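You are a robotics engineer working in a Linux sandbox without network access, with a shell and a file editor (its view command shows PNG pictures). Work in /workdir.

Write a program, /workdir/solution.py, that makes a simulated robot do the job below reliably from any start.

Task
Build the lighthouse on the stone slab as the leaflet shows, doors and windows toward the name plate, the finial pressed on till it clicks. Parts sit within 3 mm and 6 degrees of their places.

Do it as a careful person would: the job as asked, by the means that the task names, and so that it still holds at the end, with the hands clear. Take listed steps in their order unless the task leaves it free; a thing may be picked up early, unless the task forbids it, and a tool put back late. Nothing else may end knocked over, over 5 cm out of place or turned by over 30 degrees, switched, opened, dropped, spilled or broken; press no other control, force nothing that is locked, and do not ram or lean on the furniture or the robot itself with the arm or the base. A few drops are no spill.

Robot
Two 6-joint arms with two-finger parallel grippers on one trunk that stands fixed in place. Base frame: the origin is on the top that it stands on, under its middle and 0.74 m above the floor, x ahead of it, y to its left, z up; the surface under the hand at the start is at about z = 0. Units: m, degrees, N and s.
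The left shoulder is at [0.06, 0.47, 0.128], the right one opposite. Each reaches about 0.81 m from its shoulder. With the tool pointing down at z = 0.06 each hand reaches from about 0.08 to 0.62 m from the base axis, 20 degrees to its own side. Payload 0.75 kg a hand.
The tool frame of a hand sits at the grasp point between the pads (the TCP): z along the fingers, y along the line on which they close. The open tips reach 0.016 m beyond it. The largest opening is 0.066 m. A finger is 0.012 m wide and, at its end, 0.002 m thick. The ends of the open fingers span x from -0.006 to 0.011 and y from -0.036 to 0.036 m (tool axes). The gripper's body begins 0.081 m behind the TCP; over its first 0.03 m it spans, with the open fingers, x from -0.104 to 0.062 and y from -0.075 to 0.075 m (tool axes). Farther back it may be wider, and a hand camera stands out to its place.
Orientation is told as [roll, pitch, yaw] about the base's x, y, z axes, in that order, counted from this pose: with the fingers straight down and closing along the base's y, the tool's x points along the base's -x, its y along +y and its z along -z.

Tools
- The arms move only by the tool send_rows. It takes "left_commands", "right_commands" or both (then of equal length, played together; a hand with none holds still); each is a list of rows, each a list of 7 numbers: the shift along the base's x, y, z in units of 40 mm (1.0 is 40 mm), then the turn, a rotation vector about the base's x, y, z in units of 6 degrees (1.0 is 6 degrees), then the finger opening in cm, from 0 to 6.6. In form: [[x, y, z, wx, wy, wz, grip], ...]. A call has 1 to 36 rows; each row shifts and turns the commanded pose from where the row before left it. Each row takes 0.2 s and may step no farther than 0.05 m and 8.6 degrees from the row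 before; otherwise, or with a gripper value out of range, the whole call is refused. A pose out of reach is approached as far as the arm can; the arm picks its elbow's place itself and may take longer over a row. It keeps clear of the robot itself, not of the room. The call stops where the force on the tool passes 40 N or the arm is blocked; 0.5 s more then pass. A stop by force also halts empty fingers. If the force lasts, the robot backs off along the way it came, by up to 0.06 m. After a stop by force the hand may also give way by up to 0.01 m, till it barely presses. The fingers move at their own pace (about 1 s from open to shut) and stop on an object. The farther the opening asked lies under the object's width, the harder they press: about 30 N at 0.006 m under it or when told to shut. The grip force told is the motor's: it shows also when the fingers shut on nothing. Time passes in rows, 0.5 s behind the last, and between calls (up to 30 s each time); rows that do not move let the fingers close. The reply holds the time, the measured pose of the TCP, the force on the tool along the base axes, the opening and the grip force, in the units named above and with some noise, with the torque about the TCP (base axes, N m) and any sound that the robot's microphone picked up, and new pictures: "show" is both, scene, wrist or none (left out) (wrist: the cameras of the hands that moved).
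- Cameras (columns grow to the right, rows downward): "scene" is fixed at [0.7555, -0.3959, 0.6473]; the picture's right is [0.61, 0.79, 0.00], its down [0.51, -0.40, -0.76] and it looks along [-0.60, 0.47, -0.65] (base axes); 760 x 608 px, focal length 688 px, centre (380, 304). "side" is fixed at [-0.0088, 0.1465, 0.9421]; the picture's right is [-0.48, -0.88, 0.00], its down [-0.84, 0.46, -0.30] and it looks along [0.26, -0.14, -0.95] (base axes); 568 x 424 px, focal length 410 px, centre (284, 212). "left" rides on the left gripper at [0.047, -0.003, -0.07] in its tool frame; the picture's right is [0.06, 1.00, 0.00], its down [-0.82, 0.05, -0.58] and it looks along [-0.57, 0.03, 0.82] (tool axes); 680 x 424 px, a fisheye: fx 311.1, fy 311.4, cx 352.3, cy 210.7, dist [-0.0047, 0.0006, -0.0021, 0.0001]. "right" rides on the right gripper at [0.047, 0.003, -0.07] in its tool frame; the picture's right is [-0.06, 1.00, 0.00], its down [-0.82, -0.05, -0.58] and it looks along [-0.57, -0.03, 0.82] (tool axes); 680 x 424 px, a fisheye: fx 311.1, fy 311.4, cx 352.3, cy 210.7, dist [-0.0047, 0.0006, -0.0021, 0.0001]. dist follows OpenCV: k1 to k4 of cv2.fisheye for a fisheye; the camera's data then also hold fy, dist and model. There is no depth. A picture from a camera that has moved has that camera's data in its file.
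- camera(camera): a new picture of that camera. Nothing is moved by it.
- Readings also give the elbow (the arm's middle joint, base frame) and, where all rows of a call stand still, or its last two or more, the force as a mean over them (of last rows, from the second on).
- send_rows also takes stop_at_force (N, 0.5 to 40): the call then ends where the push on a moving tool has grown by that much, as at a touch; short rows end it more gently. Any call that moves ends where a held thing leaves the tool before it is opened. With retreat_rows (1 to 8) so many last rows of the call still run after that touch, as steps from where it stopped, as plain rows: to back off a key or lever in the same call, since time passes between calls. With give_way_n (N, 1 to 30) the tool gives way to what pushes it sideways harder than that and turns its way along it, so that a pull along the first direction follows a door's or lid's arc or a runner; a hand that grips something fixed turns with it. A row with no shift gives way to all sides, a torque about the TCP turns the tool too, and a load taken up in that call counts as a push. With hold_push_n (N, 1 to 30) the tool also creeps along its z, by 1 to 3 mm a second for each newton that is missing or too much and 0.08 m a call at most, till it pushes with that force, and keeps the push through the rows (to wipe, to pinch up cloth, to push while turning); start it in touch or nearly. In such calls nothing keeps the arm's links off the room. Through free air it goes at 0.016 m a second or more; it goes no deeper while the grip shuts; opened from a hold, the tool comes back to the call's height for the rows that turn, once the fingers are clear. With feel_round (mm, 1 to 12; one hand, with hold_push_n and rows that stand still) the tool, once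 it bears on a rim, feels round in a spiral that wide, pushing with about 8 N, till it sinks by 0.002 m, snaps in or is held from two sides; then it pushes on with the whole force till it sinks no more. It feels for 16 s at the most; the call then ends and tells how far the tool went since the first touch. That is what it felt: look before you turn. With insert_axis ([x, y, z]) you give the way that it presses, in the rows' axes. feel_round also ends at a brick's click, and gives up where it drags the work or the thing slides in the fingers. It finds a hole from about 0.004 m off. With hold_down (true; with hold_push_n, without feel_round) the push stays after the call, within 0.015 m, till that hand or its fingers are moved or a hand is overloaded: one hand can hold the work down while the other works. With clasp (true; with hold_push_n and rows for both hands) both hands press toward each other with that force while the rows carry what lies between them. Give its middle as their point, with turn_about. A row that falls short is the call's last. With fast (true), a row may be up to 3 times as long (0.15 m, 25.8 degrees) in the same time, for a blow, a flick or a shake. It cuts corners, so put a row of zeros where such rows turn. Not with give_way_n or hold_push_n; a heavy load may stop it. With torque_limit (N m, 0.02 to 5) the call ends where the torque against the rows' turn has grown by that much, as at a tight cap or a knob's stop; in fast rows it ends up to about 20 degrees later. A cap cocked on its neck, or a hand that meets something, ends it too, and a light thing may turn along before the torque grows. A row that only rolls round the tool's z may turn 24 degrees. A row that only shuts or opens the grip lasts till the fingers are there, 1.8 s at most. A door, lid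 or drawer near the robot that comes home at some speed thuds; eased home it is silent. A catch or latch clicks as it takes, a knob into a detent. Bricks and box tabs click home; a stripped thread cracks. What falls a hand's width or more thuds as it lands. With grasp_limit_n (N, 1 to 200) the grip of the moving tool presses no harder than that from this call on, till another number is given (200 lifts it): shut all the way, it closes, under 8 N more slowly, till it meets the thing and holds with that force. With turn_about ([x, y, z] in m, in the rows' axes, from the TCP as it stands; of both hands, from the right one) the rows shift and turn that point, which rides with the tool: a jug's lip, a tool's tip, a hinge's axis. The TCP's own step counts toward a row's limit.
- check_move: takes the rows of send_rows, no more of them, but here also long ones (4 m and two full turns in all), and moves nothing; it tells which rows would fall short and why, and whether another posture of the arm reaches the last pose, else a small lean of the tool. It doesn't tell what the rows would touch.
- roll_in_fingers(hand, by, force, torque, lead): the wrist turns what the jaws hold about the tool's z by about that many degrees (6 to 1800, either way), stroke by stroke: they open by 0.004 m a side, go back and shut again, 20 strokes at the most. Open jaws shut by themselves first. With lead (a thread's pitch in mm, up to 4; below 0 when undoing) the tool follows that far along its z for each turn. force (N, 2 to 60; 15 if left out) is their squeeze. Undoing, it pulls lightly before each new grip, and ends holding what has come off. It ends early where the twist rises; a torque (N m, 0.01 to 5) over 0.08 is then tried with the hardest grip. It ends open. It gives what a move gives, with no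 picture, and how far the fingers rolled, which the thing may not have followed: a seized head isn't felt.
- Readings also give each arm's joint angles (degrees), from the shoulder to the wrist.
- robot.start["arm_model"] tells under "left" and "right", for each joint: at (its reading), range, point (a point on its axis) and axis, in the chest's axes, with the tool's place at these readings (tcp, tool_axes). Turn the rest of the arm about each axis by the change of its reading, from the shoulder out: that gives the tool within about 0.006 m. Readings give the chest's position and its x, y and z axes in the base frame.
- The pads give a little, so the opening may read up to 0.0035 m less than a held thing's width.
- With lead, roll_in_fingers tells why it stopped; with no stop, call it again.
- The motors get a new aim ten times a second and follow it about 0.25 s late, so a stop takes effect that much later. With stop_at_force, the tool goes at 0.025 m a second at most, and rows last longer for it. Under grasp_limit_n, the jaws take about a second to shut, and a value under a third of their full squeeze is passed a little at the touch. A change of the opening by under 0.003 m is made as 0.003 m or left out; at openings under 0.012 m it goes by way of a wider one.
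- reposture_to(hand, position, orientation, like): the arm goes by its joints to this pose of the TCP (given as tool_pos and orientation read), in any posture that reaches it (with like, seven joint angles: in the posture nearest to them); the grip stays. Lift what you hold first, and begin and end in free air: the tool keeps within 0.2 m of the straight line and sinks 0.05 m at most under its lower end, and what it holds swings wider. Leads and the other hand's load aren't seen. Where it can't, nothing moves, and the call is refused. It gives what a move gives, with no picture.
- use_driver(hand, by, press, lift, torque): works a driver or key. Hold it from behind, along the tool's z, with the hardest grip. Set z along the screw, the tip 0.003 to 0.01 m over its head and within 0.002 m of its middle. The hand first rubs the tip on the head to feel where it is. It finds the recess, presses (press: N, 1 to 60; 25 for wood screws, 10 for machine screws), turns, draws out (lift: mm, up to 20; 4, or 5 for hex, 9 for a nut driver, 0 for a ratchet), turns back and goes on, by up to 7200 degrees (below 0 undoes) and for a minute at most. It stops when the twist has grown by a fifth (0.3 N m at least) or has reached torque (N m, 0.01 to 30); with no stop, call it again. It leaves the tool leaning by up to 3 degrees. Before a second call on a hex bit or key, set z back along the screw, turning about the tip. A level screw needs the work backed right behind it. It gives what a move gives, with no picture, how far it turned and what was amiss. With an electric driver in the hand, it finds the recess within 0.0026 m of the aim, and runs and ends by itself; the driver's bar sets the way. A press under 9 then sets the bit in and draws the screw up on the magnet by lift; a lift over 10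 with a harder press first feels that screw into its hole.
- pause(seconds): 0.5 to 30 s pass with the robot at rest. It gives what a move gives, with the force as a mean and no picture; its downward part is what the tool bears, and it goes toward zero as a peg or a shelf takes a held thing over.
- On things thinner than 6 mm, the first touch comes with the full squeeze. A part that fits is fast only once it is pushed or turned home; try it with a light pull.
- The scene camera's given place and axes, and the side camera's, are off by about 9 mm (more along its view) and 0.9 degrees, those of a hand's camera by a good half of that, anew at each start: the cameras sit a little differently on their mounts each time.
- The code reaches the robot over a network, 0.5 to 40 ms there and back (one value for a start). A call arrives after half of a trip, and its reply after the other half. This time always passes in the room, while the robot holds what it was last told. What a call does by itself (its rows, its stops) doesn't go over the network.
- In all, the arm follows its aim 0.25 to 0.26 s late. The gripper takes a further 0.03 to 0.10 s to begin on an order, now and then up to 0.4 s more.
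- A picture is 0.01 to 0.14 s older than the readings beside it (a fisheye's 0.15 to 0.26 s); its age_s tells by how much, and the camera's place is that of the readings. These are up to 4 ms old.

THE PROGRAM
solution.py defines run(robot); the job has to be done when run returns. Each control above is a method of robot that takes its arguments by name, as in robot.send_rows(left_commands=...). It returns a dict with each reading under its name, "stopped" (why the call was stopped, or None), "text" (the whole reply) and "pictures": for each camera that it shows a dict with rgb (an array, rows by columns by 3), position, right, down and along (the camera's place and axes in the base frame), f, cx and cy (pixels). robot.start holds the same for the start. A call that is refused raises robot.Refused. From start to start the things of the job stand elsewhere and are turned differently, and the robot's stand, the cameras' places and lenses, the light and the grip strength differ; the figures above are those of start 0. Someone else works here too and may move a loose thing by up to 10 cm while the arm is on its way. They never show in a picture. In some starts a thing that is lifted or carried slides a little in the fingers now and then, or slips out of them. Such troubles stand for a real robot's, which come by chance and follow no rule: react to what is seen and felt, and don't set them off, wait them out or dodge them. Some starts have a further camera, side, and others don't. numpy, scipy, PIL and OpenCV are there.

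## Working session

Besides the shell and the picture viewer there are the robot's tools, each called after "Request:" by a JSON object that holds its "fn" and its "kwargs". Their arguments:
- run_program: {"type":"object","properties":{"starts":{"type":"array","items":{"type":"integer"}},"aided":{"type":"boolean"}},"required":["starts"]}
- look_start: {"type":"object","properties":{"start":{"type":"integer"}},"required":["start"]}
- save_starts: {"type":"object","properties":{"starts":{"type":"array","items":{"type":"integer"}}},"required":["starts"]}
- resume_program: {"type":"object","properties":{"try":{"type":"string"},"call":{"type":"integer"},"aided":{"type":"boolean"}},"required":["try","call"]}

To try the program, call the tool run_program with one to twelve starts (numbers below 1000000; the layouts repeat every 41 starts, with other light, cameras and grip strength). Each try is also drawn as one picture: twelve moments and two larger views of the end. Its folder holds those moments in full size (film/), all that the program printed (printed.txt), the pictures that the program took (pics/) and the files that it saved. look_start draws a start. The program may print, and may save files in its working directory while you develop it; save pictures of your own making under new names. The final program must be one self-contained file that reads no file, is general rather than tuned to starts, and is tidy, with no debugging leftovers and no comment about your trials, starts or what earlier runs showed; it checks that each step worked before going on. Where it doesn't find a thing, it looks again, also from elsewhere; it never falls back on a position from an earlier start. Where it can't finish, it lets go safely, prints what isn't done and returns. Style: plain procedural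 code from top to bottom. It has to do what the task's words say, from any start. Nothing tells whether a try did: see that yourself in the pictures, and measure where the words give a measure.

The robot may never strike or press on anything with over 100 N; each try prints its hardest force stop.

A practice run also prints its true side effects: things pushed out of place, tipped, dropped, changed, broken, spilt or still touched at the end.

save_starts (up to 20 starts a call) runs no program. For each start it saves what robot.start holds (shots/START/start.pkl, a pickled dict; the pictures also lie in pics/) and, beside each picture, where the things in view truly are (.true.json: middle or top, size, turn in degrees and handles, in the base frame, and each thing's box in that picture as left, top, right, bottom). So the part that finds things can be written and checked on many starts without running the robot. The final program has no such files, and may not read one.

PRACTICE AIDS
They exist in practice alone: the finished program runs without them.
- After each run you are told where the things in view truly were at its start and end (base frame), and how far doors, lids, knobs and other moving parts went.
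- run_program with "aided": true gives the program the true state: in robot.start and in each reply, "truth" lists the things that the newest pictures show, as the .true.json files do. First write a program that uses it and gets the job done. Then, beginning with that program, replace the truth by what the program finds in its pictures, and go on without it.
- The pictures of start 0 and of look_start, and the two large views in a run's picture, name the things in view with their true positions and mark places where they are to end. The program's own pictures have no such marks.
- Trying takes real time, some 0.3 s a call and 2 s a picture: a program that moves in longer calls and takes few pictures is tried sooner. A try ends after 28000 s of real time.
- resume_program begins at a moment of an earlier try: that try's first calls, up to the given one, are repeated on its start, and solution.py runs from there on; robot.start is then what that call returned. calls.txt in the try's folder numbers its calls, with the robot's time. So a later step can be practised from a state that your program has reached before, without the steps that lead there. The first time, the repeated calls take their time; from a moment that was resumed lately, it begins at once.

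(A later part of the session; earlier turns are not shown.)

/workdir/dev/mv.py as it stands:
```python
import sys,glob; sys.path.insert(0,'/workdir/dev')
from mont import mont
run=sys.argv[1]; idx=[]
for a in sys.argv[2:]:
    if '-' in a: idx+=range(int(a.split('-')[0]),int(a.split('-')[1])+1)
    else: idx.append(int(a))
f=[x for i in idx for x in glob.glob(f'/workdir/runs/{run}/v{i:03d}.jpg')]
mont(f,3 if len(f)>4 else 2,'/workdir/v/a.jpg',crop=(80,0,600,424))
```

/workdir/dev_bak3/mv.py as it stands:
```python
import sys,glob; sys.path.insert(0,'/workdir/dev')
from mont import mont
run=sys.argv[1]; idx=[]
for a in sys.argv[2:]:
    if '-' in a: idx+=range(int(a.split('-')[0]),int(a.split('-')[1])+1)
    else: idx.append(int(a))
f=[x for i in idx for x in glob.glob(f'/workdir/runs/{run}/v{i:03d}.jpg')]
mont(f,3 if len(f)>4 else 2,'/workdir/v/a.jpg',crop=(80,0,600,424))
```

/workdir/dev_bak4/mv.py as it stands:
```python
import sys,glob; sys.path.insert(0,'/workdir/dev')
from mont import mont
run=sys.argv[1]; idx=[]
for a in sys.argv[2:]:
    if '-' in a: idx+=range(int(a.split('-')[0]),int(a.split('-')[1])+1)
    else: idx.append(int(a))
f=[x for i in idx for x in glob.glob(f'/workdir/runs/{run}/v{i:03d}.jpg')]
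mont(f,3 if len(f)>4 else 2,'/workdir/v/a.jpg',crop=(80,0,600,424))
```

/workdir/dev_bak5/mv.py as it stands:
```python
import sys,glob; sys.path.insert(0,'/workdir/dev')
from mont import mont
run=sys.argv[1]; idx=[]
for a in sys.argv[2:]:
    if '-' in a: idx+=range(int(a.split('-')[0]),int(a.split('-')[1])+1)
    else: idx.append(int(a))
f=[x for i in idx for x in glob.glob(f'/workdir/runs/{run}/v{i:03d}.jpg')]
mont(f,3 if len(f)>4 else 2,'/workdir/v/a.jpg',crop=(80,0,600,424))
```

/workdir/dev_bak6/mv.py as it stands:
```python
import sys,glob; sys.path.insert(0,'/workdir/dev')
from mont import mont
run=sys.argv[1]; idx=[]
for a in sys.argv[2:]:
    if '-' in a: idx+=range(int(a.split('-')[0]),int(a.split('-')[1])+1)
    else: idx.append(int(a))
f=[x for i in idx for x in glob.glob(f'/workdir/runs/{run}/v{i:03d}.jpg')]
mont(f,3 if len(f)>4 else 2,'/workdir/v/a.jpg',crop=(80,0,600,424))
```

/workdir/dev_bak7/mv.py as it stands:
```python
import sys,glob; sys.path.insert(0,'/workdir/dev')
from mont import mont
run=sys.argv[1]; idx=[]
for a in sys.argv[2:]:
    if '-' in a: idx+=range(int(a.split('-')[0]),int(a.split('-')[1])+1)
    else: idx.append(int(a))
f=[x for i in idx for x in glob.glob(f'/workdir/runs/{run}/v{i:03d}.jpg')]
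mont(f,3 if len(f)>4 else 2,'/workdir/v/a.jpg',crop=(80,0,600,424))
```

View /workdir/runs/032_start11619/film.png

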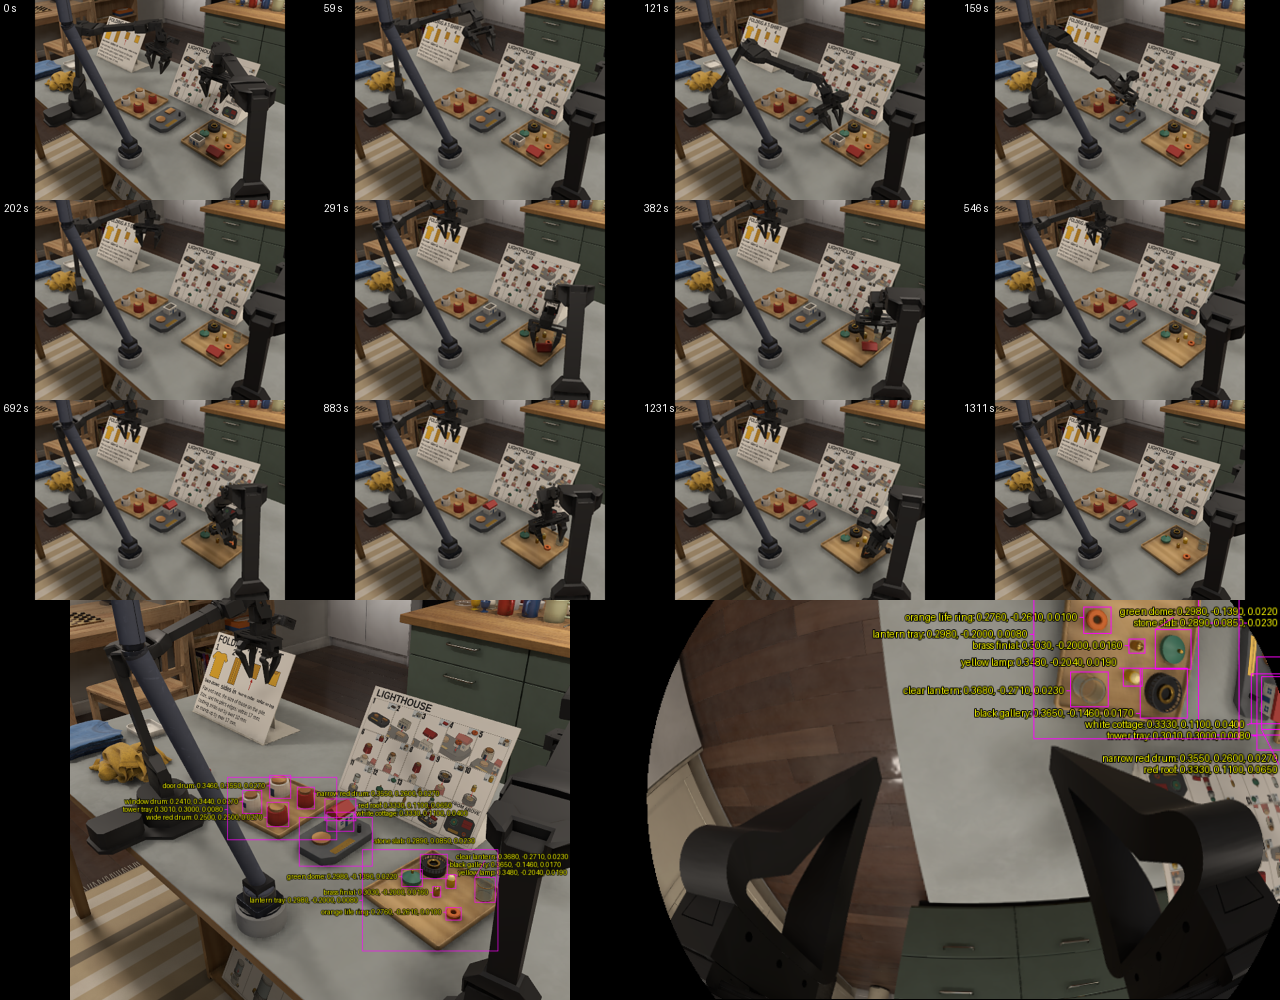

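```bash
cd /workdir && awk '/^  V10 /{p=1} /^  V22 /{p=0} p' runs/032_start11619/log.txt | sed 's/  */ /g' | cut -c1-210 | head -120
```

```text
 V10 l t181 c84 hand[-0. -0. -0. 0. -0. 0.] part[-0.1 0.2 -0.1 0. 0. -0. ] 0.64/287 base 0.63/127 REL[-0.2 0.4 -0. 0. 0. -0.5] err[-3.3 4.6 -0.1] tilt0 yaw1 1.5s
 see_on_seat cottage => None w66.0 q[-67. 25. 92. 31. 56. -90.] 2.5s
 carry cottage => None 21.3s
 travel cottage => True w66.0 q[ -58. 44. 48. 0. 87. -155.] 0.1s
 V11 l t192 c88 hand[ 1. -0.5 -0. -0.1 -0. 0. ] part[-0.1 -0.7 -0.1 0. -0. 0.3] 0.68/251 base 0.64/341 REL[-0.2 0.6 -0.1 0. -0. 0.2] err[-3.4 3.8 -0.1] tilt0 yaw1 1.7s
 look_at cottage => None 1.9s
 next_move roof => ('right', np.float64(5.72), 'tilt', 30) 0.8s
PLAN roof right 5.7 pick 30 place 30 w60 open66 to [328.6 113.9 48.1] 
 travel roof => True w66.0 q[-10. 1. 71. -1. 106. -14.] 0.1s
 travel roof => True w66.0 q[ 40. 29. 90. 17. 87. -146.] 0.1s
 V12 r t218 c95 hand[ 0.1 0.3 -0.4 -1.1 0.4 0.1] part[-1. -1.1 0. 0. 0.1 0.1] 0.49/143 base 0.00/0 err[ 0. 1.6 -0.5] tilt0 2.3s
 s [-15.6 1. 0. 2. -1.1 -0.3] -> [-15.3 0.3 -6.7 1.3 -0.2 -0.3] F [ 5.2 4.3 -1.6] 
 s [ -0.8 0.5 -17. 0.9 -0.9 -0.1] -> [ 0.6 2. -11.6 1.4 -1.8 -0.3] F [0.9 0.6 1.8] 
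 s [-1.2 -0.9 -7.5 -0.2 0.5 0.2] -> [-1.5 -0.6 -5.9 0.1 -0.1 0. ] F [0.8 0.5 2.6] 
 V13 r t224 c101 hand[-1.1 -0.8 0.2 -0.1 0.1 -0.4] part[-0.5 0.1 0. 0. 0. 0.1] 0.43/206 base 0.00/0 err[-0.4 1.6 -0.4] tilt0 1.2s
 s [ 0.2 0.1 -20.2 -0.2 0.5 0.5] -> [ -1.2 0.8 -20.2 -0. 0.5 0.3] F [0.2 0. 2.1] 
 s [ 1.1 -0.5 -2.5 -0.2 0.1 0.3] -> [-0.1 -0.1 -2.6 -0.1 0.1 0.2] F [ 0.6 -1.1 4.6] 
 s [ 1.1 -0.4 0. -0.1 0. 0.1] -> [ 0.2 -0.3 -0.4 -0. 0. -0.1] F [-0.8 -0.1 3.2] 
 s [ 1. -0.2 0. -0.1 0. 0.1] -> [ 0. -0.1 -0.1 -0. 0.1 -0.1] F [-4.5 -2.3 2.9] 
 s [ 1. -0.1 0. -0.1 -0.1 0.2] -> [-0.4 -0.1 -0.2 -0.1 0.1 0.1] F [-3.8 -3.6 4.2] 
 s [ 1.2 -0. 0. -0. -0.1 0.2] -> [ 0.9 -0.1 0.2 -0.1 0.1 -0. ] F [-5.3 -3.8 5.5] 
 s [ 0.6 0. -0.9 0. -0.2 0.2] -> [ 0.9 -0.4 -0.1 -0. 0.1 -0.1] F [-6.6 -2.3 7. ] 
 s [-0. 0.3 -1.4 0. -0.3 0.3] -> [ 0.1 -0. -0.5 -0.3 0.1 -0.4] F [-7.1 -4.5 10.2] 
 s [-0.1 0.4 -1. 0.3 -0.4 0.7] -> [ 1. 1.2 -1.2 0.4 -0.5 0.5] F [-0.5 0.2 3.7] 
 s [-0.8 -0.4 0. -0. 0. 0.3] -> [ 1.1 0.4 -1.2 0.5 -0.3 0.6] F [2.4 2.2 8.8] 
 s [-1.6 -0.7 0.8 -0.5 0.3 -0.2] -> [-0. -0. 0. -0. 0. -0.1] F [4.4 4.4 8. ] 
 s [-1.6 -0.7 0.8 -0.5 0.3 -0.1] -> [-1.3 -1.4 -0. 0. -0.1 0.1] F [6.2 4.8 5.5] 
 s [-0.7 0.3 0.8 -0.5 0.3 -0.2] -> [-0.5 -0.4 -0. -0.2 0.1 -0.1] F [1.8 1.4 1.5] 
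 s [-0.3 0.6 0.8 -0.3 0.3 -0.1] -> [ 0.4 0.2 -0.1 0. -0. 0. ] F [1.1 1.5 0.9] 
 adopt roof 0.00>0.45 [ 303.9 -231.6 27. ] up0.7 err[ 5.9 -0.6 6. ] tilt0
 !! MOVED roof [ 262. -215. 21.] [ 298. -231. 21.] tilt 0 since V 13
 !! MOVED life ring [ 330. -230. 10.] [ 338. -230. 10.] tilt 0 since V 13
 V14 r t244 c120 hand[ 0.1 0. -0.1 0. 0. -0. ] part[ 52.3 -14.2 10.8 60.5 14.4 -152. ] 0.31/96 base 0.00/0 err[ 5.9 -0.6 6. ] tilt0 7.9s
 close_on roof => False 12.1s
 carry roof => None 12.8s
 next_move roof => ('right', np.float64(5.42), 'tilt', 34) 0.8s
PLAN roof right 5.4 pick -10 place 34 w62 open66 to [327.9 113.4 48.1] 
 travel roof => True w66.0 q[ 49. 8. 113. -6. 52. -148.] 0.1s
 adopt roof 0.45>0.71 [ 297.8 -228.4 20.5] up1.0 err[-0.2 2.6 -0.5] tilt0
 V15 r t260 c124 hand[-1.9 0.2 -0.5 0.2 0.1 -0. ] part[-16.1 -0.8 -10.9 -18.1 40.3 4.1] 0.71/157 base 0.00/0 err[-0.2 2.6 -0.5] tilt0 8.2s
 close_on roof => False 8.4s
 carry roof => None 9.2s
 next_move roof => ('right', np.float64(5.2), 'tilt', 30) 1.0s
PLAN roof right 5.2 pick 30 place 30 w60 open66 to [328.1 113.8 48.1] 
 travel roof => True w66.0 q[ 40. 34. 81. 8. 94. -164.] 0.1s
 V16 r t276 c127 hand[ 1.6 0.2 -0.5 0.3 0.2 0.1] part[-0.3 -0.8 0. -0.1 0. 0.1] 0.57/142 base 0.00/0 err[-0.5 1.8 -0.5] tilt0 7.9s
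 s [-11.8 -4.4 -10. 1. -0.7 -0.1] -> [ -9. -4.6 -14.5 0.3 0.1 -0.1] F [ 5.7 4.8 -1.9] 
 s [ -2.4 0. -15.1 0.8 -0.8 -0. ] -> [ -2.3 0.1 -12.4 0.9 -1. -0.2] F [ 4.3 3.3 -1.2] 
 s [-0.8 -0.1 -6. 0.1 0. 0.1] -> [-0.3 0.2 -2.4 0.2 -0.3 -0.1] F [2.3 0.5 1.2] 
 s [-0.5 -0.2 -4.1 -0.1 0.3 0.2] -> [-0.1 1.2 -2.7 0.3 -0.3 -0. ] F [0.8 0.2 3. ] 
 V17 r t289 c134 hand[-1.3 -0.7 0.4 -0.1 -0.1 -0.2] part[-0.2 -0.2 -0. 0.1 0. 0.3] 0.32/207 base 0.00/0 err[-1.6 1.6 -0.5] tilt0 1.3s
 s [ 0.3 -0.7 -19.8 -0.2 0.7 0.6] -> [ -0.9 -0.6 -17.3 -0.1 0.6 0.5] F [-0.7 0.1 3.6] 
 s [ 0.9 -0.3 -5.4 -0.1 0.2 0.2] -> [ 0.7 0.2 -7. 0.1 0. 0.3] F [0.5 0.4 3.3] 
 s [ 0.4 -0.4 0. -0.2 0.2 -0. ] -> [-0.2 0.2 -0.7 -0. -0. 0.1] F [0. 0.6 3.2] 
 s [ 0.6 -0.6 0. -0.2 0.2 -0.1] -> [ 0. -0.1 -0. 0. -0. -0. ] F [-1.1 1.2 1.9] 
 s [ 0.6 -0.5 0. -0.2 0.2 -0.1] -> [ 0.2 -0.2 0. 0.1 -0.1 0. ] F [-0.2 0.3 1.2] 
 adopt roof 0.00>0.56 [ 336.8 -231.3 21.7] up1.0 err[-1.2 1.7 -0.3] tilt5
 !! MOVED roof [ 299. -231. 21.] [ 338. -233. 22.] tilt 5 since V 17
 !! MOVED life ring [ 339. -229. 10.] [ 367. -218. 10.] tilt 0 since V 17
 V18 r t302 c144 hand[ 0.1 -0. -0.1 0. 0. 0. ] part[40.6 -1.3 1.3 1.5 -4.7 20.9] 0.70/118 base 0.00/0 err[-1.2 1.7 -0.3] tilt5 ['LOST life ring'] 7.2s
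 close_on roof => False 16.8s
 carry roof => None 17.7s
 next_move roof => ('right', np.float64(5.88), 'tilt', 29) 1.5s
PLAN roof right 5.9 pick 30 place 29 w47 open57 to [ 260. -228.4 5. ] detour up1.0>1.0
 travel roof => True w66.0 q[ 58. 23. 100. -32. 69. 118.] 0.2s
 adopt life ring 0.00>0.47 [ 365.3 -215.8 9.9] up1.0 err[-1.7 2.2 -0.1] tilt0
 V19 r t324 c149 hand[-1.3 0.1 0.2 -0.2 0.1 0.3] part[-0.4 0.8 -0.2 0.7 0.5 -0.9] 0.53/167 base 0.00/0 err[-1.5 2.3 -0.5] tilt5 10.4s
 s [10.9 -7.8 -0.5 0.9 0.8 -1. ] -> [ 9.7 -9.4 -1.6 0.2 1. -1. ] F [-3. -3.4 1.3] 
 s [ 1.3 0.8 -20.1 0.7 0. -0.2] -> [ 1. 4.3 -16.8 1.3 -0.3 -0.1] F [-0.2 1. 2.8] 
 s [ 0.6 -2.2 -3.8 -0.3 0.2 -0.1] -> [ 0.9 -1.2 -4.3 0.1 0.1 -0. ] F [-0.6 0.5 1.8] 
 s [-0.1 -1.3 -2.2 -0.4 0.2 -0.1] -> [ 0.3 -1.2 -1.4 -0.1 0.1 0. ] F [1.1 0.7 3. ] 
 V20 r t340 c156 hand[ 0.2 0.1 -0.3 -0.1 0. -0. ] part[ 0.1 0.2 0.1 0.2 0.1 -0.1] 0.53/210 base 0.00/0 err[-1.4 2.5 -0.5] tilt5 1.4s
 s [ -0.4 -0.5 -19.3 -0.1 0.2 -0.2] -> [ -0.1 -1.3 -19.6 0. -0.2 -0.1] F [-0.5 1. 2.5] 
 s [-0.3 0.4 -3.6 -0.1 0.4 -0.1] -> [ 0.5 1.2 -1.8 0.2 -0.3 -0. ] F [0.6 1.8 5.7] 
 s [-0.7 -0.4 -1.4 -0.3 0.6 -0.1] -> [-0.1 -0. -0.3 -0. -0. -0. ] F [-1. -1.2 8.6] 
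 s [-0.6 -0.4 -1.3 -0.3 0.6 -0.1] -> [-0.2 0.3 -0.2 -0. 0.2 0.2] F [-2. -1.5 9.6] 
 s [-0.4 -0.6 -1. -0.3 0.4 -0.3] -> [-0.1 -0.1 -0.2 -0. -0. -0. ] F [-1. 1.3 10.5] 
 s [-0.4 -0.5 -1.1 -0.3 0.4 -0.3] -> [ 0. 0.2 -0.2 -0. 0. -0.1] F [-0.7 0.7 12.9] 
 s [-0.4 -0.7 -0.5 -0.3 0.4 -0.2] -> [ 0.3 0.6 -0.4 0.2 -0.1 -0.1] F [-1.1 2.4 13.2] 
 s [-0.6 -1.1 0. -0.5 0.5 -0.1] -> [-0.2 -0.2 -0. -0.3 -0. 0. ] F [-0.9 0.6 12.4] 
 s [-0.5 -0.9 0. -0.2 0.5 -0.1] -> [ 0. 0. -0. -0. 0. 0.] F [ 2.1 3. 11.8] 
 s [-0.5 -0.9 0. -0.2 0.5 -0.1] -> [-0.1 -0.2 -0. -0.1 -0.1 0.2] F [ 3.8 7.2 11.7] 
 s [-0.4 -0.8 0. -0.2 0.6 -0.3] -> [-0.1 0. -0. -0.1 0.1 -0. ] F [ 3.6 5.1 10.9] 
 s [-0.3 -0.8 0. -0.1 0.5 -0.2] -> [ 0. -0.1 -0. 0. -0. -0. ] F [ 3.7 4.2 11.9] 
 s [-0.3 -0.7 0. -0.1 0.5 -0.2] -> [-0.1 -0. 0. -0. 0. -0. ] F [ 3.5 7.7 10. ] 
 s [-0.2 -0.7 -0.1 -0.1 0.5 -0.2] -> [-0.8 -2.5 0.5 -0. 0.3 -0.2] F [ 3.5 5.5 10.9] 
 !! c 172 ["right SHORT: row 1 (row 1: the arm can't take that pose from this posture; short by 0.0 m and 3.0 degrees)"]
 !! MOVED gallery [ 392. -112. 17.] [ 390. -117. 17.] tilt 0 since V 20
 !! MOVED lamp [ 378. -178. 19.] [ 376. -183. 19.] tilt 0 since V 20
 !! MOVED lantern [ 396. -230. 23.] [ 392. -235. 23.] tilt 0 since V 20
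 !! MOVED dome [ 325. -110. 22.] [ 323. -114. 22.] tilt 0 since V 20
 !! MOVED roof [ 338. -233. 22.] [ 328. -237. 22.] tilt 5 since V 20
 !! MOVED life ring [ 367. -218. 10.] [ 358. -225. 10.] tilt 0 since V 20
 !! MOVED finial [ 335. -170. 16.] [ 333. -174. 16.] tilt 0 since V 20
 !! MOVED lantern tray [ 330. -170. 8.] [ 328. -174. 8.] tilt 0 since V 20
 V21 r t364 c176 hand[ 2.9 2.7 0.1 0.1 -0.1 0.6] part[-7.5 -1.3 0. 0.2 0. -2.2] 0.56/190 base 0.00/0 err[ 1.1 5.2 -0.5] tilt5 10.5s
 close_on roof => False 22.9s
 carry roof => None 24.4s
 next_move roof => ('right', np.float64(5.42), 'tilt', 5) 1.0s
PLAN roof right 5.4 pick 10 place 5 w60 open66 to [ 273.4 -165.3 5. ] detour up1.0>1.0
 travel roof => True w66.0 q[ 41. 12. 109. -1. 49. 1.] 0.1s
```

```bash
cd /workdir && cat dev/p7_motion.py dev/p5_arm.py
```

```text
# ---------------------------------------------------------------- keeping clear of things

def surface_points(form, spacing):
    """Points along a shape's edges."""
    return np.vstack([outline(form, eye, spacing)[0] for eye in ([9.0, 0, 0], [0, 9.0, 0])[:1 + ("profile" in form["solids"][0])]])


@lru_cache(64)
def hand_points(width):
    """Points that stand for the gripper, in the tool's frame, and the room that each needs."""
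    body = shape(box(-35, 35, -75, 75, -108, -81, "finger"), box(-12, 12, -75, 75, -108, -81, "finger"),
                 box(20, 63, -13, 13, -92, -68, "finger"), box(-104, -25, -32, 32, -140, -93, "finger"),
                 box(-28, 28, -30, 30, -230, -108, "finger"))
    points = np.vstack([surface_points(jaws(width), 4 * MM), surface_points(jaws(width, True), 12 * MM), surface_points(body, 14 * MM)])
    return points, np.clip(1 * MM + 0.07 * (16 * MM - points[:, 2]), 0, 15 * MM)


def hand_and_load(arm):
    points, room = hand_points(arm["width"])
    if arm["holds"] is None:
        return points, room
    load = apply(inverse(arm["T"]) @ arm["holds"]["T"], surface_points(arm["holds"]["shape"], 10 * MM))
    return np.vstack([points, load]), np.r_[room, [3 * MM] * len(load)]


def clearance(points, room, obstacles):
    """The least distance of the points from the table and the obstacles, beyond the room that they need."""
    least = (points[:, 2] - room).min()
    for body in obstacles:
        local = apply(inverse(body["T"]), points)
        near = np.maximum(body["shape"]["low"] - local, local - body["shape"]["high"]).max(1) - room < min(least, 0.04)
        for solid in body["shape"]["solids"] if near.any() else ():
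            p, planes = local[near], solid.get("planes", solid.get("hull"))
            if "profile" in solid:
                p = np.c_[np.hypot(*(p - solid["at"])[:, :2].T), p[:, 2]]
            least = min(least, ((p @ planes[:, :-1].T + planes[:, -1]).max(1) - room[near]).min())
    return min(least, 0.04)


def arm_clearance(arm, q, hand, obstacles):
    """The clearance of the hand's points, the elbow and the forearm with the joints at q."""
    shoulder, elbow, wrist = chain(arm, q + arm["offsets"])[1][[0, 2, 4]]
    points = np.vstack([apply(true_tool(arm, q), hand[0]), np.linspace(shoulder, elbow, 10)[6:], np.linspace(elbow, wrist, 10)])
    posts = [TRUNK, dict(TRUNK, T=pose(shoulder - 0.85 * UP))]
    return clearance(points, np.r_[hand[1], [0.06] * 4, [0.045] * 10], obstacles + posts)


def ease(arm, stations, hand, obstacles):
    """How comfortably the hand can be at these poses, up to 2; far below zero, it can't."""
    joints = [true_joints(arm, T) for T in stations]
    room = min(joint_room(arm, q) for q in joints)
    clear = np.array([arm_clearance(arm, q, hand, obstacles) if room > 0 else -1 for q in joints])
    return -9 if clear.min() < 0 else np.sqrt(min(room / (25 * DEG), 1)) + np.sqrt((clear / (10 * MM)).clip(0, 1)).mean()


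# ---------------------------------------------------------------- moving

def send(world, arm, commands, **options):
    """Lead the hand through these commanded poses, in rows of a size that the robot takes. Tells whether all rows ran."""
    rows = []
    for T in commands:
        step = difference(T, arm["command"]) / np.repeat([0.04, 6 * DEG], 3)
        count = int(max(np.linalg.norm(step[:3]) / 1.2, np.linalg.norm(step[3:]) / 1.4)) + 1
        rows += [[*(step / count).tolist(), arm["opening"] * 100]] * count
        arm["command"] = T
    for first in range(0, len(rows), 36):
        reply = world["robot"].send_rows(**{arm["side"] + "_commands": rows[first:first + 36]}, show="none", **options)
        take_readings(world, reply)
        arm["bumped"] = bool(reply["stopped"])
        if arm["bumped"] or "as far as the arm can" in reply["text"]:
            arm["command"] = arm["tool"]
            return False
    return True


def sag(arm, T):
    """How far the hand may hang below its command at this pose."""
    return 0.056 * max(0, np.hypot(*(T[:3, 3] - arm["shoulder"])[:2]) - 0.2)


def lift(world, arm, height, aside=(0, 0)):
    """Raise the hand by at least this height, slowly at first."""
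    slack = max(0, sag(arm, arm["tool"]) + (arm["tool"] - arm["command"])[2, 3])
    send(world, arm, [pose(np.r_[aside, height + slack] * share) @ arm["command"] for share in (0.2, 0.4, 0.65, 1)])
    loosen(world)


def lifted_joints(arm, T, level):
    """Joints for the hand lifted from T to this level, as far as they go, and drawn in toward the shoulder if need be."""
    inward = unit((arm["shoulder"] - T[:3, 3]) * [1, 1, 0])
    for pull in np.arange(0, 0.26, 0.02) if level > T[2, 3] else ():
        q = within_limits(arm, true_joints(arm, pose(pull * inward + (level - T[2, 3]) * UP) @ T), 7 * DEG)
        if joint_room(arm, q) > 0 and q[2] > 25 * DEG:
            return q
    return true_joints(arm, T)


def joint_path(stations):
    path = []
    for a, b in zip(stations, stations[1:]):
        count = int(np.abs(b - a) @ [0.6, 0.6, 0.45, 0.2, 0.3, 0.25] / 0.04) + 1
        path += list(a + np.outer(np.arange(1, count + 1) / count, b - a))
    return path


def route(arm, start, goal, hand, obstacles):
    """The lowest way between two poses in free air that keeps the hand clear of everything: by how much it is too narrow,
    and the joint angles along it."""
    first, last = true_joints(arm, start), true_joints(arm, goal)
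    wanted, best = min(22 * MM, *[arm_clearance(arm, q, hand, obstacles) - 3 * MM for q in (first, last)]), None
    for level in np.arange(min(start[2, 3], goal[2, 3], 0.4), 0.42, 0.03):
        rise, fall = lifted_joints(arm, start, level), lifted_joints(arm, goal, level)
        path = joint_path([first, rise, rise, fall, fall, last])
        room = min(arm_clearance(arm, q, hand, obstacles) for q in path)
        if best is None or room > best[0] + MM:
            best = room, path
        if room >= wanted:
            break
    return min(wanted, 8 * MM) - best[0], best[1]


def propped(arm, q):
    """The command that makes up for the sag in this posture, without stretching the arm much further."""
    J, rise = jacobian(arm, q), np.r_[sag(arm, tool_at(arm, q)) * UP, 0, 0, 0]
    return tool_at(arm, within_limits(arm, q + J.T @ np.linalg.solve(J @ J.T + 0.002 * np.eye(6), rise), 3 * DEG))


def travel(world, arm, goal):
    """Move the hand and its load to a pose in free air, unless there is no way. Tells whether it got there."""
    loosen(world)
    for _ in range(3):
        lack, path = route(arm, arm["T"], goal, hand_and_load(arm), known_things(world, [arm["holds"]]))
        if lack > 15 * MM:
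            return False
        arm["parked"] = False
        if send(world, arm, [propped(arm, q) for q in path]) or arm["bumped"]:
            break
    error = (arm["T"] - goal)[:3, 3]
    if error[2] > 12 * MM and np.hypot(*error[:2]) < 20 * MM and not arm["bumped"]:
        send(world, arm, [raised(arm["command"], 4 * MM - error[2])])
    return np.linalg.norm((goal - arm["T"])[:3, 3]) < 30 * MM


def park(world, arm):
    if not arm["parked"]:
        arm["parked"] = travel(world, arm, pose((0.34, 0.9 * arm["shoulder"][1], HIGH + 0.01), tool_axes(0, 0)))


def take_turn(world, arm):
    """Get the other arm out of this one's way."""
    for other in world["arms"].values():
        if other is not arm:
            park(world, other)


def steer(world, arm, body, error):
    """Correct the command by what the hand or its load is off; turns too small for the motors to follow are left out."""
    turn = error[3:] * (np.linalg.norm(error[3:]) > 0.6 * DEG)
    step = np.r_[error[:3] + np.cross(turn, (arm["T"] - body["T"])[:3, 3]), turn]
    shares = np.linspace(0, 1, int(np.linalg.norm(step[:3]) / (12 * MM)) + 2)[1:]
    return send(world, arm, [nudged(arm["command"], step * share) for share in shares])


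def sink(world, arm, body, goal, sideways, height):
    """Bring the hand, or what it holds, down to a pose close by in ever smaller steps, correcting the command by the
    readings. It keeps from going back up, since the joints' friction throws it sideways when it does.
    Tells whether it got near."""
    slack = 0
    for _ in range(14):
        error, before = difference(goal, body["T"]), body["T"][2, 3]
        off, above = np.hypot(*error[:2]), -error[2]
        if slack > 16 * MM or (off < sideways and abs(above) < height and np.linalg.norm(error[3:]) < 1.5 * DEG):
            break
        drop = 0.7 * above if above < -height else max(0, min(0.8 * above, above - 2 * off + sideways))
        if not steer(world, arm, body, np.r_[error[:2] * (0.7 if off < 4 * MM else 0.95), -drop, 0.8 * error[3:]]):
            return False
        slack = max(0, slack + drop - (before - body["T"][2, 3]))
    return np.linalg.norm(difference(goal, body["T"])[:3]) < sideways + height + 1.5 * MM


def lower(world, arm, part, goal, depth):
    """Let a part down to a pose in small steps, slowest just over the rim of a seat of this depth, till it is there or
    something bears it. What is left of the push is slight."""
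    slack = 0
    for _ in range(30):
        error, before = difference(goal, part["T"]), part["T"][2, 3]
        gap = -error[2] - depth
        if slack > 5.5 * MM or -error[2] < 0.5 * MM:
            break
        drop = 0.4 * MM if gap > 0 and np.hypot(*error[:2]) > 0.3 * MM + 0.15 * gap else 1.5 * MM if gap > -MM else 2.5 * MM
        drop = min(drop, 0.5 * MM - error[2])
        if not steer(world, arm, part, np.r_[error[:2] * (0.6 if gap > -MM else 0.3), -drop, 0, 0, 0]):
            break
        slack = max(0, slack + drop - (before - part["T"][2, 3])) * (gap < 2 * MM)
    if slack > 4 * MM:
        send(world, arm, [raised(arm["command"], slack - 3 * MM)])


def set_fingers(world, arm, opening, **options):
    arm["opening"] = float(np.clip(opening, 0, WIDEST))
    send(world, arm, [arm["command"]] * 2, **options)


def open_wide(world, arm):
    """Open the fingers all the way, for the camera's sake, if there is room."""
    if arm["opening"] < WIDEST and arm_clearance(arm, arm["q"], hand_points(WIDEST), known_things(world)) > 0:
        set_fingers(world, arm, WIDEST)


def camera_pose(arm, point, distance, azimuth, slant):
    """The hand's pose from which its camera sees a point, slant degrees off the plumb line."""
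    R = tool_axes(azimuth, slant - 35 * DEG)
    return pose(point - R @ (arm["mount"][:3, 3] + distance * arm["mount"][:3, 2]), R)


# ---------------------------------------------------------------- the arms' geometry

def about(axis, angle):
    c, s = np.cos(angle), np.sin(angle)
    return np.array({"y": [[c, 0, s], [0, 1, 0], [-s, 0, c]], "z": [[c, -s, 0], [s, c, 0], [0, 0, 1]]}[axis])


def tool_axes(azimuth, tilt):
    """Fingers that close level and lean from straight down toward azimuth, with the camera under them."""
    return about("z", azimuth) @ about("y", np.pi - tilt)


def tilt_of(T):
    return np.arctan2(-T[2, 0], -T[2, 2])


def read_tool(reply, side):
    turn = Rotation.from_euler("xyz", reply[side + "_orientation"], degrees=True).as_matrix()
    return pose(reply[side + "_tool_pos"], turn @ tool_axes(0, 0))


def make_arm(start, side):
    """An arm's links and limits from the robot's model of it, and its state at the start."""
    model = start["arm_model"][side]
    shoulder, elbow, wrist = np.array(model["point"])[[1, 3, 5]]
    upper = elbow - shoulder
    limits = np.radians(np.array(model["range"])[[0, 1, 3, 4, 5, 6]])
    crook = np.arctan2(np.hypot(*upper[:2]) * np.sign(upper[:2] @ (wrist - shoulder)[:2]), upper[2]) - model["at"][1] * DEG
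    limits[1:3] += [[crook], [-crook]]
    arm = dict(side=side, shoulder=shoulder + start["chest position"], limits=limits,
               links=np.linalg.norm([upper, wrist - elbow, model["tcp"] - wrist], axis=1),
               tool=read_tool(start, side), width=start[side + "_grip_width"], opening=WIDEST)
    arm.update(q=joints_for(arm, arm["tool"]), command=arm["tool"], T=arm["tool"], offsets=np.zeros(6), holds=None, parked=False)
    return arm


def chain(arm, q):
    """The tool's pose for joint angles q, and each joint's place and axis."""
    R, p, places, axes = np.eye(3), arm["shoulder"], [], []
    for axis, angle, length in zip("zyyzyz", q, (0, arm["links"][0], 0, arm["links"][1], 0, arm["links"][2])):
        places.append(p), axes.append(R[:, "xyz".index(axis)])
        R = R @ about(axis, angle)
        p = p + length * R[:, 2]
    return pose(p, R), np.array(places), np.array(axes)


def tool_at(arm, q):
    return chain(arm, q)[0]


def jacobian(arm, q):
    T, places, axes = chain(arm, q)
    return np.c_[np.cross(axes, T[:3, 3] - places), axes].T


def joints_for(arm, T):
    """Joint angles (elbow up, wrist bent down) for a pose of the tool; out of reach, the elbow comes out straight."""
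    upper, fore, hand = arm["links"]
    x, y, z = T[:3, 3] - hand * T[:3, 2] - arm["shoulder"]
    elbow = np.arccos(np.clip((x * x + y * y + z * z - upper ** 2 - fore ** 2) / (2 * upper * fore), -1, 1))
    lift = np.arctan2(np.hypot(x, y), z) - np.arctan2(fore * np.sin(elbow), upper + fore * np.cos(elbow))
    R = (about("z", np.arctan2(y, x)) @ about("y", lift + elbow)).T @ T[:3, :3]
    return np.array([np.arctan2(y, x), lift, elbow, np.arctan2(R[1, 2], R[0, 2]), np.arccos(np.clip(R[2, 2], -1, 1)),
                     np.arctan2(R[2, 1], -R[2, 0])])


def true_joints(arm, T):
    """The motors' angles that put the hand truly at T, by what the pictures have shown of the arm's errors."""
    return joints_for(arm, T @ inverse(arm["T"]) @ tool_at(arm, arm["q"] + arm["offsets"])) - arm["offsets"]


def true_tool(arm, q):
    return tool_at(arm, q + arm["offsets"]) @ inverse(tool_at(arm, arm["q"] + arm["offsets"])) @ arm["T"]


def within_limits(arm, q, margin):
    return q.clip(arm["limits"][:, 0] + margin, arm["limits"][:, 1] - margin)


def joint_room(arm, q):
    """How far the joints are from their ends, from a straight elbow and from a straight wrist."""
    return min((q - arm["limits"][:, 0]).min(), (arm["limits"][:, 1] - q).min(), q[2] - 14 * DEG, q[4] - 12 * DEG)
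```

```bash
cd /workdir && cat mv.py | head -30; head -30 runs/032_start11619/log.txt | cut -c1-220; python3 mv.py 032_start11619 12-14,16-18; ls v | head
```

```text
  travel None => True w66.0 q[ -34.   13.   64.  -27.   84. -126.] 0.1s
  travel None => True w66.0 q[ 34.  11.  68.  27.  83. 125.] 0.1s
    adopt slab 0.00>0.64 [293.   80.3  23. ] up1.0 err[ 4.  -4.7  0. ] tilt0
    adopt tray 0.00>0.68 [288.  296.2   7.5] up1.0 
    adopt other tray 0.00>0.66 [ 325.6 -171.3    7.5] up1.0 
    adopt wide red drum 0.00>0.71 [237.9 247.7  27. ] up1.0 err[-12.1  -2.3  -0. ] tilt0
    adopt narrow red drum 0.00>0.67 [342.3 259.6  27. ] up1.0 err[-12.7  -0.4  -0. ] tilt0
    adopt door drum 0.00>0.65 [331.1 354.   27. ] up1.0 err[-14.9  -1.    0. ] tilt0
    adopt window drum 0.00>0.71 [227.  342.1  27. ] up1.0 err[-14.   -1.9   0. ] tilt0
  V0 l t27 c12 hand[-0.   0.1  0.5 -0.  -0.1  0. ]  6.6s
    adopt roof 0.00>0.74 [ 258.3 -217.5   20.5] up1.0 err[-3.7 -2.5 -0.5] tilt0
    adopt gallery 0.00>0.69 [ 386.7 -112.1   16.3] up1.0 err[-5.3 -0.1 -0.7] tilt0
    adopt dome 0.00>0.74 [ 319.3 -111.3   21.5] up1.0 err[-5.7 -1.3 -0.5] tilt0
    adopt cottage 0.00>0.64 [ 256.  -122.5   21. ] up1.0 err[-6.  -2.5  0. ] tilt0
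    adopt life ring 0.00>0.61 [ 326.2 -231.6    9.9] up1.0 err[-3.8 -1.6 -0.1] tilt0
  V1 r t27 c12 hand[ 0.  -0.1  0.1  0.   0.  -0. ]  7.1s
  travel None => True w66.0 q[  9.   2.  72.   1. 107.   9.] 0.1s
  travel None => True w66.0 q[-59. -16. 117.  -1.  77. -63.] 0.1s
  V2 l t68 c17 hand[-0.9 -0.7  0.1  0.2  0.4 -0.4]  3.6s
  look_at None => None  3.8s
  travel None => True w66.0 q[ -8.  -0.  72.  -2. 106. -13.] 0.1s
  travel None => True w66.0 q[63. 10. 95.  0. 75. 62.] 0.1s
    adopt lamp 0.00>0.51 [ 379.7 -176.1   18.4] up1.0 err[ 1.7  1.9 -0.6] tilt0
    adopt finial 0.00>0.57 [ 336.4 -168.6   15.5] up1.0 err[ 1.4  1.4 -0.5] tilt0
    adopt lantern 0.00>0.44 [ 397.1 -228.1   22.9] up1.0 err[ 2.1  1.9 -0.1] tilt0
  V3 r t90 c23 hand[-4.4  2.9  0.  -0.2  0.8  1. ]  4.1s
  look_at None => None  4.4s
  survey None => None  40.8s
SURVEY   leaflet [-9.  3.] 0.6;
  next_move cottage => ('left', np.float64(5.88), 'tilt', 30)  0.6s
a.jpg
b.jpg
m_scene0.jpg
m_scene1.jpgcat: mv.py: No such file or directory
python3.13: can't open file '/workdir/mv.py': [Errno 2] No such file or directory
```

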